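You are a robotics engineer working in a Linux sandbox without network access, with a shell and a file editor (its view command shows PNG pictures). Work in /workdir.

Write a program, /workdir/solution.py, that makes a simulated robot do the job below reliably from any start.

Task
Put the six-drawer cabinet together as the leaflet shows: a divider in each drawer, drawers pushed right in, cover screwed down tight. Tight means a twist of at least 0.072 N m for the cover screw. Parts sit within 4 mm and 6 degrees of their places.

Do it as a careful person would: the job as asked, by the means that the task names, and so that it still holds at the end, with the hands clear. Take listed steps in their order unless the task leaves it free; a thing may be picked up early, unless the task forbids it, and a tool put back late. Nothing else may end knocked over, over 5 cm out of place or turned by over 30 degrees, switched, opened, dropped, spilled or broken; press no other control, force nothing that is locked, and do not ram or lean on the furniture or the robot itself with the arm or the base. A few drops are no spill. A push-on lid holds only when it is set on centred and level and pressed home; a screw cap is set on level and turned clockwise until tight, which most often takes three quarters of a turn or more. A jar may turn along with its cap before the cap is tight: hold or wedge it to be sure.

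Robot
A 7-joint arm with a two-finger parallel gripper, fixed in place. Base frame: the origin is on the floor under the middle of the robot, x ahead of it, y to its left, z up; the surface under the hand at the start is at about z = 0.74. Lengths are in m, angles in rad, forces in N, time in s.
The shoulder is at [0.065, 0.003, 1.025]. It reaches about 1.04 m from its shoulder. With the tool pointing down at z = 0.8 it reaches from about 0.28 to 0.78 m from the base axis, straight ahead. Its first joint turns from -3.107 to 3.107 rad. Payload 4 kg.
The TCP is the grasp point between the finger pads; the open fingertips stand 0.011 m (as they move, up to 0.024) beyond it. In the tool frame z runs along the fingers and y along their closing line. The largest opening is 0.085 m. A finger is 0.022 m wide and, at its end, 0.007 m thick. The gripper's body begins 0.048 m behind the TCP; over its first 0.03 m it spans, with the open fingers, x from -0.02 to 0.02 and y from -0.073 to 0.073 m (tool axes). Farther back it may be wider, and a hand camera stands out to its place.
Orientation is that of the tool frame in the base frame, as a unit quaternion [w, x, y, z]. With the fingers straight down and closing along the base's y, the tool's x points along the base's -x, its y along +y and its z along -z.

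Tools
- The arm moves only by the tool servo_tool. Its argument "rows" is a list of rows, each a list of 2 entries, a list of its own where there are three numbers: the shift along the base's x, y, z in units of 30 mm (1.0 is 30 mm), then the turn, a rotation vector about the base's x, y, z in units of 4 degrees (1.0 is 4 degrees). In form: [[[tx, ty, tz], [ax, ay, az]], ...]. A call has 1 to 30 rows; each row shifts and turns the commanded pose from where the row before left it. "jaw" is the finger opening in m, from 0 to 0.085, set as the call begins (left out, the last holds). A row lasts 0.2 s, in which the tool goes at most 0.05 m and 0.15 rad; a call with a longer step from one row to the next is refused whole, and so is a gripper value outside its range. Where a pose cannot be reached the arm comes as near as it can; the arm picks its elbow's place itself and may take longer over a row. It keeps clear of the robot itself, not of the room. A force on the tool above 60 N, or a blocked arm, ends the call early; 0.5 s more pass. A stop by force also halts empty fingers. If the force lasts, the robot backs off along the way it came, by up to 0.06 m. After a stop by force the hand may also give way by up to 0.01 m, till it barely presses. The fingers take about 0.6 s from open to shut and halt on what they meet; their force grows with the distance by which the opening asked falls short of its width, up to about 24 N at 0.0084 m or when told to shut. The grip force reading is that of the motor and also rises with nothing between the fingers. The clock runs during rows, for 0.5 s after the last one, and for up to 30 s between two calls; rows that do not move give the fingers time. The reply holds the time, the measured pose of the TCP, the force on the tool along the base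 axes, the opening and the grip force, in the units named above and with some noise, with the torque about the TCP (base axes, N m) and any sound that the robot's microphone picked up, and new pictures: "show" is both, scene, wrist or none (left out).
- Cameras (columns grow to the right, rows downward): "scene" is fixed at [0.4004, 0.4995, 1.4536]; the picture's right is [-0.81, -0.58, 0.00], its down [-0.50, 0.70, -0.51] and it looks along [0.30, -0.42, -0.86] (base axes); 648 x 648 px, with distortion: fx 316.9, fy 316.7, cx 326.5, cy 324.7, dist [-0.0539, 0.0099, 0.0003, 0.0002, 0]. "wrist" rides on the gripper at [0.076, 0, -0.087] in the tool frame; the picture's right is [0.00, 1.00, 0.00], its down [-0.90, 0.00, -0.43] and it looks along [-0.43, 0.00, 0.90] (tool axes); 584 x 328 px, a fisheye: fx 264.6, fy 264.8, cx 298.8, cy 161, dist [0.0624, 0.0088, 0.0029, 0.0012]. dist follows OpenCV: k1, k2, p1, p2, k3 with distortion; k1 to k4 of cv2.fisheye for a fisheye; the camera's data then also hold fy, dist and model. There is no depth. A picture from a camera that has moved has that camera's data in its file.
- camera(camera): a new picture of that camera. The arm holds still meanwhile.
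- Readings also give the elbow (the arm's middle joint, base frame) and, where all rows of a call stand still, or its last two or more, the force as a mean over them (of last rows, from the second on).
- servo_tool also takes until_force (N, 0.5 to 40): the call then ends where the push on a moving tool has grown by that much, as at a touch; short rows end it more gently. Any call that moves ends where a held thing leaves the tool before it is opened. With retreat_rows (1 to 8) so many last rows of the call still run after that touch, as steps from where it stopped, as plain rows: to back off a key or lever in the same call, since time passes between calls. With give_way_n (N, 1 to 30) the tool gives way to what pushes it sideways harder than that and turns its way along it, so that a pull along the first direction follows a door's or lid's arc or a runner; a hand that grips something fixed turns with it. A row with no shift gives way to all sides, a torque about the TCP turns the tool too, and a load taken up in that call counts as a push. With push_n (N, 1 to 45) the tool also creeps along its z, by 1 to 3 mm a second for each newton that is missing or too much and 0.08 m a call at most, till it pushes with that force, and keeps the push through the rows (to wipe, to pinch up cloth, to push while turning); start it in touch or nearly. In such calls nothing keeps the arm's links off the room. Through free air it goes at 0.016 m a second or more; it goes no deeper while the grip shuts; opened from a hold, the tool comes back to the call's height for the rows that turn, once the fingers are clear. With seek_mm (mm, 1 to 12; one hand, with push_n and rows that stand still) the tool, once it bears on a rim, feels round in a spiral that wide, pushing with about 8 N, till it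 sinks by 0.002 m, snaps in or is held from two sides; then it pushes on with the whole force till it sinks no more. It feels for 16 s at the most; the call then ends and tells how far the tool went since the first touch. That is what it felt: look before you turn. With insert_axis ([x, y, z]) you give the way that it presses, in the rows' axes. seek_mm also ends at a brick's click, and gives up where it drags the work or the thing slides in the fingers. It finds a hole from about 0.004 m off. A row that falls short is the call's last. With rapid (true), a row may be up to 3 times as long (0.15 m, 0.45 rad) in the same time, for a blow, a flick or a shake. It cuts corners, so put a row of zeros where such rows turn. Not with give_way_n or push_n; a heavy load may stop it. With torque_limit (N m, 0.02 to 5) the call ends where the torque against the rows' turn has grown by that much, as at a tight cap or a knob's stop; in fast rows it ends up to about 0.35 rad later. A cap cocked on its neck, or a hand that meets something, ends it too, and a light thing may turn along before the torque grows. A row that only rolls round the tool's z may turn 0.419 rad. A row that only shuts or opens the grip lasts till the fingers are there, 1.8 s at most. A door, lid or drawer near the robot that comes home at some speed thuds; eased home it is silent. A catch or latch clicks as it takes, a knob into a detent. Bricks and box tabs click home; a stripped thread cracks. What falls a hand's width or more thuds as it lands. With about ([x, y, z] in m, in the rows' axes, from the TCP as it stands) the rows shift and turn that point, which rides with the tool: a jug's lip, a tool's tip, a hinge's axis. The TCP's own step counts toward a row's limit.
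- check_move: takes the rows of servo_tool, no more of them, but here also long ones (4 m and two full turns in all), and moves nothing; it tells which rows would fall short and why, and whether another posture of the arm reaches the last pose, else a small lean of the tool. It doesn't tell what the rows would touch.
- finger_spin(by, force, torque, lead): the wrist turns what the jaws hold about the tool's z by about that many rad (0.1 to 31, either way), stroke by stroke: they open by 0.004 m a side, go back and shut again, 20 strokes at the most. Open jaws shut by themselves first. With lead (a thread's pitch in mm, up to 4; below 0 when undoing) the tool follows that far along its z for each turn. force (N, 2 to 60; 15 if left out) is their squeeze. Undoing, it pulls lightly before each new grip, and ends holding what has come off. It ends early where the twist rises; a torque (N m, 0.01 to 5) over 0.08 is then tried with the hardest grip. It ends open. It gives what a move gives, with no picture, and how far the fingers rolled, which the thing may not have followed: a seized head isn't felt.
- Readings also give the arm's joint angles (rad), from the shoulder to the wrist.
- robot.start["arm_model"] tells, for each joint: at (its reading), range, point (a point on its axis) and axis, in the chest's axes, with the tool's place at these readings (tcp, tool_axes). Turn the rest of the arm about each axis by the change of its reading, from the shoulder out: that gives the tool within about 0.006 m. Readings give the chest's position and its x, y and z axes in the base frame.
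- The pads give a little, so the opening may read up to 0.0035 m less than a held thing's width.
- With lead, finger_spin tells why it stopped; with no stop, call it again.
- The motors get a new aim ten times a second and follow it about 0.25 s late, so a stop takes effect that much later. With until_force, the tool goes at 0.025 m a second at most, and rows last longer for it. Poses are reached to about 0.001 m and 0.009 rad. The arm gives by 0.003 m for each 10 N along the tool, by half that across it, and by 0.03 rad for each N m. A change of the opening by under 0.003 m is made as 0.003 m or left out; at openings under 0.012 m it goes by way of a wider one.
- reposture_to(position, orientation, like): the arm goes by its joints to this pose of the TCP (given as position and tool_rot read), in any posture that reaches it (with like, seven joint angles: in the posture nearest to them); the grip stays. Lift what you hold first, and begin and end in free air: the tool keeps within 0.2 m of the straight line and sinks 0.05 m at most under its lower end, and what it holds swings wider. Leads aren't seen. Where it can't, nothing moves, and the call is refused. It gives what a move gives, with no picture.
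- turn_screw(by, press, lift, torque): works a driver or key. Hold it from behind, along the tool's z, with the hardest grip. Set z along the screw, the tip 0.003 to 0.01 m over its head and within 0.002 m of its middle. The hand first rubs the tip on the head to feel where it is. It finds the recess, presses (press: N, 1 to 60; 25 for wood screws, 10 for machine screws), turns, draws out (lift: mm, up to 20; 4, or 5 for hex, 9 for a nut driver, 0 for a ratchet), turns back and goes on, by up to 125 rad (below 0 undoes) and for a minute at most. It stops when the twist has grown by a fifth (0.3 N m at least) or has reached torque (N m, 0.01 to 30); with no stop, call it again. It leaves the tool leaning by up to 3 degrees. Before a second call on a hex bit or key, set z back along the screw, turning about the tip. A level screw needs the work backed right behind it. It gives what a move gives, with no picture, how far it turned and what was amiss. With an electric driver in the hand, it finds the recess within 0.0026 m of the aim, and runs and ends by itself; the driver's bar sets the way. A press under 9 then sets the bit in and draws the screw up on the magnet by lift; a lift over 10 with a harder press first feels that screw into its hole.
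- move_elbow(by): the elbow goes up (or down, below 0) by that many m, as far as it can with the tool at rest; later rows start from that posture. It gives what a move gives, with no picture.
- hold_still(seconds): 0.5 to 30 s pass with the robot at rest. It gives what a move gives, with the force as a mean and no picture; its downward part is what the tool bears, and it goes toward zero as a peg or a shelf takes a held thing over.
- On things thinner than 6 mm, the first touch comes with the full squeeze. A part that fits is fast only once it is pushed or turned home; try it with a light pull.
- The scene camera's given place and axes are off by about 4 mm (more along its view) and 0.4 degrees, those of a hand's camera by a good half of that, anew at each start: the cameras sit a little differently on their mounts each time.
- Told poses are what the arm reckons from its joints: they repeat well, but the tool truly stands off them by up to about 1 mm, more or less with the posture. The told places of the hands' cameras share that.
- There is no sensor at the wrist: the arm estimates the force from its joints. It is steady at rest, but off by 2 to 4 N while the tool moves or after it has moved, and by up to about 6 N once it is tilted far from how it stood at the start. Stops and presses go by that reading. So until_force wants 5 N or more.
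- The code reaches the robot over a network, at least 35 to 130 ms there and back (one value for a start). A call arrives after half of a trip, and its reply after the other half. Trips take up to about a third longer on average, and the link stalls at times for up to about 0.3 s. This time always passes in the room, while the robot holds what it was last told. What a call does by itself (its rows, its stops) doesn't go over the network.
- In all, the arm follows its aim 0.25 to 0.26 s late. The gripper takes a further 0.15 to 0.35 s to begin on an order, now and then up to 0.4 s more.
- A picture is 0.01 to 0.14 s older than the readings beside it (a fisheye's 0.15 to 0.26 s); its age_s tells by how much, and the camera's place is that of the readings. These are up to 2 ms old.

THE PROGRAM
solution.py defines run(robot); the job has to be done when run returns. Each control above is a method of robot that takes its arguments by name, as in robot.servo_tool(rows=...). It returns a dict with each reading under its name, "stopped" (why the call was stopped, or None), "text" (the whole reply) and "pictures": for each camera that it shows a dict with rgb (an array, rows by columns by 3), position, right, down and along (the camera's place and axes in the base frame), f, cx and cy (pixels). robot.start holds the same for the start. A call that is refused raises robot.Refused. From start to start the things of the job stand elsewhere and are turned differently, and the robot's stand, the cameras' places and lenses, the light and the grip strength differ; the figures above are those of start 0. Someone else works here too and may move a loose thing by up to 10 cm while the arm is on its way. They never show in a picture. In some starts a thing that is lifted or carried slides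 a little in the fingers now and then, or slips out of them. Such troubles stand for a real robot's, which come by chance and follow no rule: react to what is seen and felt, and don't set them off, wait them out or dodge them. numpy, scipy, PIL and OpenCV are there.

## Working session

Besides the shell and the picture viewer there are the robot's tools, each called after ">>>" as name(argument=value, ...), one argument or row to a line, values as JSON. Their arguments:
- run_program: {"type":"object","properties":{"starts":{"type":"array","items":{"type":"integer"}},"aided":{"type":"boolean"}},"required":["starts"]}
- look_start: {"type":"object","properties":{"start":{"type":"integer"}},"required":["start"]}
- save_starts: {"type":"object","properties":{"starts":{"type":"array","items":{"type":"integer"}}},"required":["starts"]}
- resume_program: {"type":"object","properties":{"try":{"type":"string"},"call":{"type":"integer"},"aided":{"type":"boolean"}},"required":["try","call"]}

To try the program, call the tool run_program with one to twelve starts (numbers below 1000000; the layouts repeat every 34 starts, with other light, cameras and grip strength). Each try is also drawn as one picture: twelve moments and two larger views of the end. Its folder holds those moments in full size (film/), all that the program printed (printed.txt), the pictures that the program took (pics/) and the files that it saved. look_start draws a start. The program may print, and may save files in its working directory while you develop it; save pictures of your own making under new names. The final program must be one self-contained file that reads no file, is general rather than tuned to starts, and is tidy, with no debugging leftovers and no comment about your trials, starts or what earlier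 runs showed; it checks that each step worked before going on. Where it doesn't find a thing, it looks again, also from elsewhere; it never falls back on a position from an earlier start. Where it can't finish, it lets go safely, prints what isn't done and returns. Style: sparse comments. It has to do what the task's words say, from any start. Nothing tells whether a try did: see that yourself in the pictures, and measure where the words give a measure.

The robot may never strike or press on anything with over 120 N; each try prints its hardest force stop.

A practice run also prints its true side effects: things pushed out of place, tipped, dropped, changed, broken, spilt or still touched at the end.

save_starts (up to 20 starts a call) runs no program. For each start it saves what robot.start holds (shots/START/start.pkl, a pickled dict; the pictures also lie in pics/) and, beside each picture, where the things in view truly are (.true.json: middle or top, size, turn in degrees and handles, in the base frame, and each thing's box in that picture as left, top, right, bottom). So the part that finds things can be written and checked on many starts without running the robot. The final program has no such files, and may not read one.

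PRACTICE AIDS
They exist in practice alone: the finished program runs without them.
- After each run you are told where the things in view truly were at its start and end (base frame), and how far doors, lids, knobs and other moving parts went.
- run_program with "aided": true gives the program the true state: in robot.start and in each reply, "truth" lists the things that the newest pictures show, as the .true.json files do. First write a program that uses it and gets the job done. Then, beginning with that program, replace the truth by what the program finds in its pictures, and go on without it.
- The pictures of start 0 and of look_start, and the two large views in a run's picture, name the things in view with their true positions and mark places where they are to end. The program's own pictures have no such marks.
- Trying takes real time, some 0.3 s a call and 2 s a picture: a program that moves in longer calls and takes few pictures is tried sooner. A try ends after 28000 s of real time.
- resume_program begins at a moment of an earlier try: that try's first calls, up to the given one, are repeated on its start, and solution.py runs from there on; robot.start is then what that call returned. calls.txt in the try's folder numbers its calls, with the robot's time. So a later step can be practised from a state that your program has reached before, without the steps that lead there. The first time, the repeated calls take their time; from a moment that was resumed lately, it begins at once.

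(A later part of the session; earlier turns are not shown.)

```bash
cd /workdir; cat src/f_cell.py | sed -n 1,330p
```

```text
# ---------------------------------------------------------------- looking, taking and putting

class Mishap(Exception):
    """A step did not go as meant."""


class Slid(Mishap):
    """A part is not held as planned, but nothing else is amiss."""


def handful(ways, count, *ranks):
    """The cheapest ways whose grips suit a stance of each rank: so many, no two of one sort, or else all."""
    sorts = {}
    for way in sorted(ways, key=lambda way: way[0]):
        sort = way[1].sort if count else way[1]
        if sort not in sorts and all(any(way[1].suits(stance, 0) for stance in stances) for stances in ranks):
            sorts[sort] = way
    return list(sorts.values())[:count]


class Bench:
    """The arm with its camera, and what is known of the things on the table."""

    def __init__(self, robot):
        self.robot, self.arm = robot, Arm(robot)
        self.mount, self.height = MOUNT, 0.74
        self.tone, self.plan, self.room, self.clutter, self.fixtures = None, None, None, None, None
        self.offsets = itertools.cycle((0, 9, -9))
        self.frame, rack, stand = Part('frame'), Part('rack'), Part('stand')
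        self.kit = [self.frame, Part('cover')] + [Part(colour + ' drawer') for colour in ('blue', 'yellow') for _ in BAYS]
        self.kit += [rack, stand, Part('shelf'), Part('back panel', shift(z=0.005), stand)]
        self.kit += [Part('divider', shift(0, y * MM, 0.005), rack) for y in SLOTS]
        self.parts, self.worked = [], np.zeros((0, 1, 2), np.int32)
        self.held, self.hold, self.grip, self.span, self.origin = None, None, None, None, None

    def named(self, name):
        return [part for part in self.parts if part.name == name]

    def near(self, part):
        return [other for other in self.parts if other is not part and np.linalg.norm(other.centre - part.centre) < 0.3]

    def move(self, *goals, **options):
        arrived = self.arm.move(*goals, **options)
        part = self.held
        if part:
            part.move_to(self.arm.tool @ self.hold)
            if self.arm.width < 0.4 * self.span:
                self.held = None
                self.lose(part, 'has slipped out')
        return arrived

    def lose(self, part, why):
        part.rest_on(None)
        part.fallen = True
        raise Mishap('the %s %s' % (part.name, why))

    def go(self, *goals, **options):
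        if not self.move(*goals, **options):
            why = self.arm.stopped
            self.move(*self.arm.way_back(), pace=0.02)
            raise Mishap('the arm was stopped: %s' % why)

    def look(self, *goals, **options):
        self.go(*goals, rest=2, show='wrist', **options)
        return self.view()

    def view(self):
        return View(self.arm.reply, self.mount)

    def route(self, goal):
        """A way over everything on the table; a held part goes no higher than that needs."""
        if not self.held:
            return self.arm.route(goal, lambda T: self.height + 0.22 - T[2, 3])
        points = np.r_[hand(self.grip.width)[1][::5], apply(self.hold, self.held.shape.points[::5])]
        top = max(apply(part.pose, part.shape.corners)[:, 2].max() for part in self.parts if part is not self.held)

        def rise(T):
            need = max(top, self.height + 0.09) + 0.022 - apply(T, points)[:, 2].min()
            while self.clutter.query(apply(shift(z=max(0, need)) @ T, points), distance_upper_bound=0.02)[0].min() < 1:
                need = max(0, need) + 0.02
            return need

        return self.arm.route(goal, rise)

    def camera_at(self, at, yaw, pitch):
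        R = turn(z=yaw) @ turn(y=pitch * DEG) @ DOWN
        return self.arm.within_reach(pose(at - R[:3, :3] @ MOUNT[:3, 3]) @ R)

    def eye_on(self, point, distance, swing=0, pitch=20, above=-8):
        """The tool's pose that shows a point so many degrees above the picture's middle; swing turns it from the easiest side."""
        yaw = np.pi + self.arm.kin.polar(point)[1] + swing * DEG
        along = (turn(z=yaw) @ turn(y=(pitch + above) * DEG) @ DOWN @ MOUNT)[:3, 2]
        T = self.camera_at(point - distance * along, yaw, pitch)
        return T if pitch <= 0 or self.arm.kin.strain(T) < 0.9 else self.eye_on(point, distance, swing, pitch - 5, above)

    def scan(self):
        """Pictures of the whole table from high up, each time from other places."""
        views, offset = [], next(self.offsets)
        for bearing, radius, pitch in [(-35, 0.54, 30), (-10, 0.58, 35), (15, 0.58, 35), (38, 0.6, 37), (60, 0.54, 28),
                                       (65, 0.38, 16), (35, 0.48, 22), (20, 0.36, 15), (0, 0.48, 22), (-25, 0.38, 16)]:
            bearing = (bearing + offset) * DEG
            at = np.r_[self.arm.kin.shoulder[:2] + radius * np.array([np.cos(bearing), np.sin(bearing)]), self.height + 0.4]
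            goal = self.camera_at(at, np.pi + bearing, pitch)
            if not views:
                self.straighten(goal)
            views.append(self.look(goal, jaw=0.085))
        if self.tone is None:
            self.tone = table_tone(views)
        self.plan = Plan(views, self.height, self.tone)

    def straighten(self, goal):
        """Goes to a high pose and brings the elbow up there."""
        if self.arm.tool[2, 3] < self.height + 0.28:
            self.go(*self.route(goal))
        if np.abs(self.arm.joints - self.arm.kin.joints(self.arm.tool))[[0, 2]].max() > 0.5:
            self.arm.reposture(goal)

    def spot(self, shape, T, doubt):
        """Fits a standing shape to the pictures of the plan that show most of it; gives its pose and a score."""
        corners = apply(T, shape.corners)
        views = sorted(self.plan.views, key=lambda view: (-view.shows(corners, self.parts).sum(), gap(view.camera, T)[0]))
        T, share, _ = fit(shape, T, views[:4], doubt, others=self.parts)
        return T, share * min(1, 0.3 + self.plan.bare_round(shape, T))

    def find(self, part):
        """Looks in the plan for a part, with what it bears: first where it was, then wherever its colours show."""
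        kind, shape = part.kind, part.whole()
        size, middle = kind.foot[:2, 1] - kind.foot[:2, 0], kind.foot[:2].mean(1)
        T, score = self.spot(shape, part.pose, slack(5, 5, 0, rz=3)) if part.pose[2, 3] else (None, 0)
        if score < 0.42:
            for place in self.plan.oblongs({rider.kind.colour for rider in part.family()}, kind.levels, size, 6):
                if any(other.shape.covers(apply(inv(other.pose), place[None, :3, 3]))[0] for other in self.parts):
                    continue
                for along, half in itertools.product((0, -0.022, 0.022), [np.eye(4)] + [ABOUT] * (kind.shape is RACK)):
                    if score < 0.52 or half is ABOUT and not along:
                        guess = place @ half @ shift(*np.eye(2)[size.argmax()] * along - middle)
                        T, score = max((T, score), self.spot(shape, guess, slack(14, 14, 0, rz=8)), key=lambda r: r[1])
                if score > 0.52:
                    break
            if score > 0.3 and not kind.even and kind.shape is not RACK and facing(shape, T, self.plan.views, self.parts) < 0:
                T = T @ ABOUT
        if score > 0.33:
            part.move_to(T)
            self.parts += part.family()
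        return score

    def examine(self, part, spot, far_views=()):
        """Looks closely for a part that may lie anyhow near a spot; tells whether it is there."""
        self.parts = [other for other in self.parts if other not in part.family()]
        views = self.eyes_on(spot, 0.13 + np.linalg.norm(part.shape.high - part.shape.low) * 0.8, 4)
        T, merit = locate(part, views, list(far_views), spot, self.height, self.tone, self.parts)
        if merit < 0.5:
            return False
        centre = pose(apply(T, part.shape.centre))
        level = nudge(T, np.r_[0, 0, 0, np.cross(T[:3, :3] @ np.round(T[2, :3]), UP)], centre)
        level = shift(z=self.height - apply(level, part.shape.corners)[:, 2].min()) @ level
        part.fallen = True
        if np.abs(T[2, :3]).max() > 0.98 and np.abs(apply(level - T, part.shape.corners)).max() < 2 * MM:
            T = fit(part.shape, level, views, slack(1.5, 1.5, 0, rz=2), centre, self.parts)[0]
            part.fallen = bool(part.kind.holder) or T[2, 2] < 0.9
        for holder in self.named(part.kind.holder):
            along = apply(inv(holder.pose), centre[:3, 3])[0]
            for seat in (holder.pose @ shift(along) @ seat for seat in SEATS[holder.name]):
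                if abs(along) < 0.02 and part.shape.apart(seat, T) < 0.004:
                    T, part.fallen = seat, False
                    part.rest_on(holder)
        part.move_to(T)
        self.parts += part.family()
        return True

    def hunt(self, part):
        self.parts = [other for other in self.parts if other not in part.family()]
        self.clutter = self.plan.clutter(self.parts)
        spots = list(self.plan.strays(part, self.parts, self.fixtures or cKDTree([UP]), self.workplace(0.14))[:3])
        if part.fallen:
            spots.insert(1, np.r_[part.centre[:2], self.height + 0.03])
        return any(self.examine(part, spot, self.plan.views) for spot in spots)

    def workplace(self, margin):
        """The cells within the margin of the area where parts have stood."""
        for part in self.parts:
            corners = (apply(part.pose, part.shape.corners)[:, :2] - GRID[0, 0]) / CELL
            self.worked = cv2.convexHull(np.concatenate([self.worked, np.int32(corners[:, None, ::-1])]))
        if not len(self.worked):
            raise Mishap('no part is to be seen')
        outside = cv2.fillConvexPoly(np.ones(GRID.shape[:2], np.uint8), self.worked, 0)
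        return cv2.distanceTransform(outside, cv2.DIST_L2, 5) < margin / CELL

    def survey(self):
        """Locates all parts anew, and calibrates the camera on them whenever the frame has a new place."""
        self.scan()
        fallen = [part for part in self.kit if part.fallen]
        standing = [part for part in self.kit if not part.base and not part.fallen]
        self.parts = [part for part in self.parts if part.root() not in fallen]
        fallen = [part for part in fallen if self.hunt(part)]
        before, self.parts = self.frame.pose, [part for root in fallen for part in root.family()]
        for part in standing:
            self.find(part)
        if self.frame in self.parts and gap(before, self.frame.pose)[0] > 0.01:
            close = [self.look(*self.route(self.eye_on(self.frame.centre, 0.27, swing, pitch)))
                     for swing, pitch in ((-110, 10), (-40, 25), (40, 25), (110, 10))]
            self.mount, self.height = calibrate(self.plan.views + close, self.parts, self.mount, self.height)
            for part in self.parts:
                if part.shape in (FRAME, DRAWER) and part in standing:
                    if facing(part.whole(), part.pose, close + self.plan.views * (part is not self.frame), self.near(part)) < 0:
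                        part.move_to(part.pose @ ABOUT)
            self.plan = Plan(self.plan.views, self.height, self.tone)
            for part in standing:
                if part not in self.parts:
                    self.find(part)
        self.room = ndimage.binary_dilation(self.plan.top, iterations=10) & self.workplace(0.25) | self.workplace(0.1)
        self.room |= np.linalg.norm(GRID - self.arm.kin.shoulder[:2], axis=2) < 0.4
        for part in standing:
            if part not in self.parts and part.kind.grips:
                self.hunt(part)
        self.clutter = self.plan.clutter(self.parts)
        self.fixtures = self.fixtures or self.clutter

    def clash(self, T, width, part=None):
        """How much the hand at this pose would run into parts other than this one, or into space not seen to be free."""
        points = apply(T, hand(width)[1])
        hits, close = sum((contacts(other.shape, inv(other.pose) @ T, width, (-0.8 * MM, 2.5 * MM)) for other in self.parts
                           if other is not part and np.linalg.norm(other.centre - T[:3, 3]) < 0.4), np.zeros(2))
        hits += np.sum((points[:, 2] < self.height - MM) | ~self.room[cells_under(points)])
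        unknown = np.sum(self.clutter.query(points, distance_upper_bound=0.012)[0] < 1)
        return 3 * (hits > 0) + 0.05 * hits + 0.5 * (close > 0) + min(0.02 * close, 0.5) + 0.7 * (unknown > 0) + 0.02 * unknown

    def strain(self, T):
        return max(self.arm.kin.strain(T), self.arm.kin.strain(shift(z=0.06) @ T))

    def eyes_on(self, point, distance, count=2):
        """Clear pictures of a point from different sides, as near as there is room."""
        options, chosen = [], []
        for far, swing, pitch in itertools.product((0, 0.04, 0.08, 0.13), range(-135, 136, 45), (-35, -12, 10)):
            T = self.eye_on(point, distance + far, swing, pitch, 9)
            eye = apply(T, self.mount[:3, 3])
            hidden = any(hides(part.shape.boxes, apply(inv(part.pose), eye), apply(inv(part.pose), [point + 0.005 * UP]))[0]
                         for part in self.parts if part.shape is not SCREW)
            clash = self.clash(shift(z=-0.015) @ T, 0.05)
            cost = 10 * far + 2 * self.arm.kin.strain(T) ** 2 + 2 * hidden + 2 * clash
            if self.arm.kin.strain(T) < 1 and clash < 3:
                options.append((cost + abs(pitch) / 80, unit(eye - point), T))
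        if not options:
            raise Mishap('there is no room to look closely')
        while len(chosen) < count:
            chosen.append(min(options, key=lambda option: option[0]
                              - 3 * min([np.linalg.norm(option[1] - other[1]) for other in chosen], default=0)))
        return [self.look(*self.route(T), jaw=0.05) for T in sorted((option[2] for option in chosen), key=self.arm.kin.winding)]

    def ways_to(self, part, seats):
        """The grips that can bring a part to one of its seats, as (cost, grip, seat)."""
        ways = []
        for grip in part.kind.grips:
            costs = []
            for seat in seats:
                end = seat @ grip.pose
                if part.shape is SCREW:
                    extra = self.clash(end, grip.opening, part)
                else:
                    # From over a side wall the camera would not see into the cabinet.
                    extra = 0.5 * (abs(apply(inv(self.frame.pose) @ end, MOUNT[:3, 3])[0]) > 0.1)
                if self.strain(end) <= 1:
                    costs.append((self.strain(end) + extra + grip.cost + 0.05 * abs(self.arm.kin.joints(end)[6]), grip, seat))
            ways += sorted(costs, key=lambda way: way[0])[:1]
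        return ways

    def choose(self, part, place, ways):
        """The cheapest of the ways for a part that has this pose."""
        options = []
        for cost, grip, end in ways:
            start = place @ grip.pose
            if grip.suits(place, self.height) and self.strain(start) <= 1:
                options.append((cost + self.strain(start) + 0.05 * abs(self.arm.kin.joints(start)[6]), grip, end))
        best = np.inf, None, None
        for cost, grip, end in sorted(options, key=lambda option: option[0]):
            if cost < best[0]:
                start = place @ grip.pose
                cost += max(self.clash(T, grip.opening, part) for T in (start, start @ shift(z=-0.055), shift(z=0.05) @ start))
                best = min(best, (cost, grip, end), key=lambda option: option[0])
        return best

    def measure(self, part, view, doubt):
        """Fits a standing part to a picture, first as one with all that it is joined to."""
        root = part.root()
        others = [other for other in self.near(root) if other.root() is not root]
        if root.shape is SCREW and doubt[0] > 2 * MM:
            doubt = slack(1.5, 1.5, 0, rz=3)
            guesses = root.pose, lying_screw([view], np.r_[root.centre[:2], root.pose[2, 3] - LYING[2, 3]])[0]
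            root.move_to(max(guesses, key=lambda T: fit(SCREW, T, [view], doubt, pose(apply(T, SCREW.centre)), others)[1]))
        T, share, count = fit(root.whole(), root.pose, [view], doubt, pose(root.centre), others)
        if share < 0.35 or count < 12:
            root.misses += 1
            if root.misses % 2 == 0 and (root.kind.grips or root.shape is STAND and root.load):
                self.lose((root.load or [root])[0], 'is not where it was')
            raise Mishap('the %s is not where it was' % root.name)
        root.move_to(T)
        if root.load:
            self.refine(part, view, slack(1, 1, 0, rz=0.7))

    def refine(self, part, view, doubt):
        T, share, count = fit(part.shape, part.pose, [view], doubt, others=self.near(part))
        if share > 0.4 and count > 15:
            part.move_to(T)
        return share

    def measure_held(self, view, ends=True):
        part, grip = self.held, self.grip
        pivot, edge_on = view.tool @ shift(z=fingertip(grip.width) - 0.008), part.kind.holder and grip.width < 0.004
        if grip.sort and (edge_on or part.shape is SCREW):
            return
        if edge_on or part.shape is SCREW:
            doubt = slack(0, 1, 0, 0.3, 0, 0.8) if edge_on else slack(1.5, 0.7, 0.5, 1.5, 3)
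            T, share, count = fit(part.shape, view.tool @ self.hold, [view], doubt, pivot, self.near(part))
        else:
            T, share, count = fit_held(part.shape, view.tool @ self.hold, view, pivot, self.near(part))
        if share < 0.3 and count > 12:
            raise Mishap('the %s is not in the hand as meant' % part.name)
        if edge_on and ends and abs(plate_end(part, T, view, self.tone)) > 2 * MM:
            raise Slid('the %s has slid in the fingers' % part.name)
        self.hold = inv(view.tool) @ T
        part.move_to(T)

    def sight(self, part, grip):
        """Goes over a part and makes sure of its pose from there."""
        aside = 0.03 if part.kind.holder and part.base else 0
        if aside and part.shape is PANEL:
            views = self.eyes_on(part.centre, 0.22, 3)
            self.measure(part.base, views[-1], slack(7, 7, 0.5, rz=3))
```

```bash
cd /workdir; cat src/f_cell.py | sed -n 330,600p
```

```text
            self.measure(part.base, views[-1], slack(7, 7, 0.5, rz=3))
            part.move_to(fit(PANEL, part.pose, views, slack(12, 1, 0, 1.5, 0, 1), others=self.near(part))[0])
        view = self.look(*self.route(self.arm.within_reach(part.pose @ grip.pose @ shift(0, aside, -0.055))), jaw=grip.opening)
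        if part.fallen:
            self.refine(part, view, slack(0.5, 0.5, 0.5, 0.3, 0.3, 0.3))
            return
        self.measure(part.base or part, view, slack(7, 7, 0.5, rz=3))
        if part.base and self.refine(part, view, slack(8 if part.shape is DIVIDER else 1, 1.2, 0, rz=1.5)) < 0.4:
            self.lose(part, 'is not in its holder')
        if not part.kind.even and facing(part.shape, part.pose, [view], self.near(part)) < -0.1:
            part.move_to(part.pose @ ABOUT)
            raise Slid('the %s faces the other way' % part.name)

    def take(self, part, grip):
        self.sight(part, grip)
        if self.choose(part, part.pose, [(0, grip, None)])[0] >= 3:
            raise Slid('the %s has come to lie awkwardly' % part.name)
        goal, fine = part.pose @ grip.pose, part.shape is SCREW or part.fallen
        self.go(goal @ shift(z=-0.045), goal @ shift(z=-0.03), pace=0.015)
        if fine:
            view = self.look(goal @ shift(z=-0.006), pace=0.005, until_force=8)
            if part.shape is SCREW:
                self.measure(part.base or part, view, slack(1.5, 1.5, 0.3, rz=2))
            goal = part.pose @ grip.pose
            self.go(shift(z=0.002) @ goal)
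            self.arm.settle(shift(z=0.002) @ goal, [fingertip(grip.width) * UP], 0.5 * MM)
            goal = shift(z=goal[2, 3] - self.arm.tool[2, 3]) @ self.arm.aim
        if not self.move(goal, pace=0.002 if fine else 0.005, rest=1, until_force=8) and gap(goal, self.arm.tool)[0] > 2.5 * MM:
            raise Mishap('the fingers meet something at the %s' % part.name)
        self.arm.open(0, 'wrist')
        view = self.view()
        self.held, self.hold, self.grip, self.span = part, inv(view.tool) @ part.pose, grip, self.arm.width
        self.hold[1, 3] = inv(grip.pose)[1, 3]
        # A screw that is merely to be moved may swing round as the fingers shut.
        least = 0.003 if part.shape is SCREW and grip.sort else max(0.5 * grip.width, grip.width - 0.004)
        try:
            if not least < self.span < grip.width + 0.002:
                raise Mishap('the fingers have missed the %s' % part.name)
            self.measure_held(view, False)
        except Mishap as mishap:
            self.release(part.base)
            part.misses += 1
            if part.kind.grips:
                self.lose(part, 'is not taken')
            raise mishap
        self.origin = part.base and (part.base, inv(part.base.pose) @ part.pose)
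        part.rest_on(None)
        self.go(shift(z=0.035) @ self.arm.aim, pace=0.008)

    def release(self, base):
        self.arm.open(self.grip.opening - 0.003)
        self.held.rest_on(base)
        self.held = None

    def back_off(self, **options):
        return self.look(self.arm.within_reach(self.arm.aim @ shift(z=-0.055)), pace=0.015, **options)

    def slot_in(self, holder, seat):
        """Lowers the held plate into a slot of its holder, feeling for the slot if it bears on the rim."""
        def over(rise):
            return self.tool_for(holder.pose @ shift(z=rise) @ seat)

        def proud():
            return (self.arm.tool - over(0))[2, 3]

        depth = TOPS[holder.name] - apply(seat, self.held.shape.corners)[:, 2].min()
        for attempt in range(3):
            view = self.look(*([] if attempt else self.route(over(depth + 0.045))), over(depth + 0.045))
            self.measure_held(view, False)
            self.measure(holder, view, slack(7, 7, 0.5, rz=3))
            self.measure(holder, self.look(over(depth + 0.017), pace=0.01), slack(2, 2, 0.5, rz=1))
            self.move(over(depth + 0.007), pace=0.005, until_force=8)
            self.arm.settle(over(depth + 0.007), [self.hold[:3, 3]], 0.4 * MM)
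            self.move(shift(z=-depth - 0.008) @ self.arm.aim, pace=0.003, until_force=7)
            if proud() > 0.0025:
                self.move(rest=3, push_n=8, seek_mm=2.5, insert_axis=[0, 0, -1])
            if proud() < 0.7 * depth:
                return
        raise Mishap('the %s does not go into its holder' % self.held.name)

    def put_back(self):
        """Returns a plate to its holder, where it settles level."""
        part, (holder, seat), self.origin = self.held, self.origin, None
        self.slot_in(holder, seat)
        self.release(holder)
        part.move_to(holder.pose @ seat)
        self.back_off()

    def lay_down(self):
        """Lowers whatever the hand holds on to bare table, however it is held."""
        part, goal = self.held, self.arm.aim
        for _, place in self.places(part, len(part.kind.stances) - 1):
            T = pose((apply(place, part.shape.centre) - part.centre) * [1, 1, 0]) @ self.arm.aim
            T = shift(z=self.height + MM - apply(T, hand(self.grip.width)[1])[:, 2].min()) @ T
            if self.strain(T) + self.clash(T, self.grip.opening, part) < 0.8:
                goal = T
                self.go(*self.route(goal)[:-1])
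                break
        self.move(goal, pace=0.005, until_force=6)
        self.release(None)
        part.fallen = True
        self.back_off()

    def tool_for(self, place):
        return place @ inv(self.hold)

    def insert(self, base, seat, depth):
        """Lowers the held part to a seat (a pose on the base) that it enters from so high up."""
        def over(rise, x=0.0, y=0.0):
            return self.tool_for(base.pose @ shift(x, y, rise) @ seat)

        def proud():
            return (apply(part.pose, foot) - apply(base.pose @ seat, foot))[:, 2].max()

        part = self.held
        foot = part.shape.corners[np.argsort(apply(seat, part.shape.corners)[:, 2])[:4]]
        clear = max(depth + 0.035, self.height + 0.104 - (base.pose @ seat)[2, 3] if base.root() is self.frame else 0)
        for attempt, (x, y) in enumerate(np.array([(0, 0), (0, 0), (0, 0.7), (1, 0), (-1, 0), (0, -0.7)]) * MM):
            if part.shape is COVER:
                # The cover hides the frame unless it is turned across it.
                across = min((over(clear) @ turn(z=side * np.pi / 2) for side in (-1, 1)), key=lambda T: abs(self.arm.kin.joints(T)[6]))
                view = self.look(*([] if attempt else self.route(across)), across)
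            else:
                view = self.look(*([] if attempt else self.route(over(clear))), over(clear))
            self.measure_held(view)
            self.measure(base, view, slack(5, 5, 0.5, rz=3))
            view = self.look(over(clear), over(depth + 0.005), pace=0.01, until_force=8)
            self.measure_held(view, part.shape is PANEL)
            if part.shape is not COVER:
                self.measure(base, view, slack(2, 2, 0.5, rz=1.5))
            self.go(over(depth + 0.0025, x, y))
            self.arm.settle(over(depth + 0.0025, x, y), apply(self.hold, foot), 0.55 * MM)
            self.move(shift(z=-min(0.0085, depth + 0.004)) @ self.arm.aim, pace=0.002, until_force=6)
            self.measure_held(self.look(), part.shape is PANEL)
            if proud() < depth - 0.0025:
                # Once in, the panel keeps to the lips behind it, clear of the partitions.
                self.move(over(0.0005, x, y + 0.001 * (part.shape is PANEL)), pace=0.004, until_force=7)
                self.measure_held(self.look(), False)
                if proud() < (0.006 if part.kind.holder else 0.003):
                    return
            self.go(shift(z=max(0, over(depth + 0.005)[2, 3] - self.arm.aim[2, 3])) @ self.arm.aim, pace=0.008)
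        raise Mishap('the %s does not go in' % part.name)

    def set_down(self, place):
        self.measure_held(self.look(*self.route(self.tool_for(shift(z=0.05) @ place))))
        self.go(self.tool_for(shift(z=0.01) @ place), pace=0.005, until_force=8)
        self.move(self.tool_for(shift(z=-0.0005) @ place), pace=0.002, until_force=6)
        part = self.held
        self.release(None)
        part.move_to(place)

    def holder_for(self, part, rank):
        return next(iter(self.named(part.kind.holder)), None) if rank + 1 < len(part.kind.stances) else None

    def free(self, part):
        """The cells of the workplace that nothing but this part takes up."""
        free = np.all([self.plan.share(['table'], [z]) > 0.5 for z in (0.003, 0.009)], 0)
        free |= footprint(part.shape, part.pose, 0.012)
        for other in self.parts:
            if other is not part:
                free &= ~footprint(other.shape, other.pose, 0.004)
        return free & (self.workplace(0.02) & self.plan.top | self.workplace(0.15) & ndimage.binary_erosion(self.plan.top, iterations=10))

    def places(self, part, rank):
        """Free places for a part in the stances of this rank, each after its distance, the nearest first."""
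        holder, stances, found = self.holder_for(part, rank), part.kind.stances[rank], []
        if holder:
            slots = [seat[1, 3] for seat in SEATS[holder.name] if all(gap(holder.pose @ seat, other.pose)[0] > 0.015 for other in holder.load)]
            return [(0, holder.pose @ shift(0, y, TOPS[holder.name]) @ half @ stance)
                    for y in slots for half in (np.eye(4), ABOUT) for stance in stances]
        free = self.free(part)
        xy = np.stack(np.meshgrid(*[np.arange(-36, 37) * CELL] * 2, indexing='ij'), -1)
        step = 2 if part.shape is FRAME else 5
        for stance, swing in itertools.product(stances, np.arange(-12, 12) * 15 * DEG):
            half = np.abs(apply(stance, part.shape.corners)[:, :2]).max(0) + (0.03 if part.shape is SCREW else 0.012)
            yaw = yaw_of(part.pose @ inv(stance)) + swing
            foot = (np.abs(xy @ turn(z=yaw)[:2, :2]) < half).all(2)
            fits = cv2.filter2D(np.float32(~free), -1, np.float32(foot)) < 0.5
            turned = flat(0, 0, self.height, yaw) @ stance
            found += [(np.linalg.norm(at - part.centre[:2]) + 0.05 * abs(swing), shift(*at) @ turned)
                      for at in GRID[::step, ::step][fits[::step, ::step]]]
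        return sorted(found, key=lambda place: place[0])

    def onward(self, part, rank):
        """The ways from the stances of this rank to those of a better one."""
        ends = [place for lower in range(rank) for _, place in self.places(part, lower)[:100]]
        ways = handful([(grip.cost, grip, None) for grip in pinches(part.kind)], None if part.kind.holder else 60,
                       part.kind.stances[rank], sum(part.kind.stances[:rank], []))
        strains = [min([self.strain(end @ grip.pose) for end in ends if grip.suits(end, self.height)], default=9)
                   for _, grip, _ in ways]
        return handful([(way[0] + strain, way[1], None) for way, strain in zip(ways, strains) if strain <= 1], 60)

    def fetch(self, part, effort):
        """Moves a part to the best stance that one grip can give it, at a place from where going on takes little effort."""
        starts = [self.choose(part, part.pose, [(grip.cost, grip, None)]) for grip in pinches(part.kind)]
        starts = [(cost + 0.3 * part.tries.count(grip.sort), grip, None) for cost, grip, _ in starts if cost < 3]
        for rank, stances in enumerate(part.kind.stances):
            usable, best = handful(starts, None if self.holder_for(part, rank) else 8, stances), (9, None, None)
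            ways = self.onward(part, rank) if rank and usable else None
            for far, place in self.places(part, rank)[:4000] if usable else ():
                if 3 * far + usable[0][0] + 0.3 + 0.5 * bool(rank) > best[0]:
                    break
                cost, grip, _ = self.choose(part, place, [way for way in usable if way[0] + 3 * far + 0.3 < best[0]])
                if cost < 4 and cost + 3 * far < best[0]:
                    cost += 3 * far + (self.choose(part, place, ways)[0] if rank else effort(place))
                    best = min(best, (cost, grip, place), key=lambda option: option[0])
            if best[1]:
                part.tries.append(best[1].sort)
                return self.transfer(part, rank, *best[1:])
        if not part.base and apply(part.pose, part.shape.corners)[:, 2].min() < self.height + 0.008:
            self.drag(part)
        self.lose(part, 'cannot be taken')

    def drag(self, part):
        """Puts the shut fingers on a part that no grip suits and draws it toward open table."""
        def hindrance(step):
            points = np.concatenate([apply(part.pose, part.shape.skin[::3]) + t * step for t in (0.3, 0.6, 1)])
            hits = sum(inside(other.shape.boxes, apply(inv(other.pose), points), -MM) for other in self.near(part))
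            hits = np.mean(hits + (self.clutter.query(points, distance_upper_bound=0.008)[0] < 1))
            end = part.centre + step
            return 20 * hits - 10 * room[cells_under(end[None])][0] + 10 * max(0.08, abs(self.arm.kin.polar(end)[0] - 0.5))

        room = cv2.distanceTransform(np.uint8(self.free(part)), cv2.DIST_L2, 5) * CELL
        steps = [0.06 * np.array([np.cos(angle), np.sin(angle), 0]) for angle in np.arange(16) * np.pi / 8]
        steps = sorted(((hindrance(step) + 0.3 * part.tries.count(i), i, step) for i, step in enumerate(steps)), key=lambda way: way[0])
        bearing, options = self.arm.kin.polar(part.centre)[1], []
        for at in apply(part.pose, np.r_[[part.shape.centre], part.shape.boxes.mean(2)]):
            column = np.r_[at[:2], self.height] + np.arange(0, 0.2, MM)[:, None] * UP
            top = column[inside(part.shape.boxes, apply(inv(part.pose), column), 0.004)][-1] - 0.004 * UP
            for (cost, i, step), swing, lean in itertools.product(steps[:3], range(-90, 91, 45), (0, 20, 40)):
                T = flat(*top, bearing) @ turn(y=-lean * DEG) @ turn(z=np.pi + swing * DEG) @ DOWN @ shift(z=-fingertip(0))
                clash = max(self.clash(shift(*offset) @ T, 0, part) for offset in (0.03 * UP, 0.002 * UP, 0.002 * UP + step))
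                if clash < 3 and self.strain(T) < 1:
                    options.append((cost + clash + self.strain(T) + lean / 80 + 20 * np.linalg.norm((at - part.centre)[:2]), i, step, T))
        if options:
            _, i, step, T = min(options, key=lambda option: option[0])
            part.tries.append(i)
            self.go(*self.route(shift(z=0.03) @ T), jaw=0)
            self.move(shift(z=-0.004) @ T, pace=0.003, until_force=6)
            self.move(shift(*step) @ self.arm.aim, pace=0.003, push_n=8, insert_axis=[0, 0, -1])
            self.go(shift(z=0.04) @ self.arm.tool, pace=0.01)
            part.move_to(shift(*step) @ part.pose)

    def transfer(self, part, rank, grip, place):
        holder = self.holder_for(part, rank)
        self.take(part, grip)
        if holder:
            seat = inv(holder.pose) @ place
            self.slot_in(holder, seat)
            self.release(None if rank else holder)
        else:
            self.set_down(place)
        part.fallen = bool(rank)
        view = self.back_off(jaw=grip.opening)
        if rank:
            if not self.examine(part, part.centre):
                self.lose(part, 'is not where it was put')
        elif holder:
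            part.move_to(holder.pose @ shift(0, apply(seat, part.shape.centre)[1], 0.005))
        else:
            self.measure(part, view, slack(4, 4, 0.5, rz=3))

    def tidy(self, part):
        """Brings a fallen part back to its proper stance."""
        ways = [(grip.cost, grip, None) for grip in part.kind.grips]
        for _ in range(5):
            if part.fallen:
                self.fetch(part, lambda place: 0 if part.kind.holder else self.choose(part, place, ways)[0])
        if part.fallen:
            raise Mishap('the %s cannot be set upright' % part.name)
```

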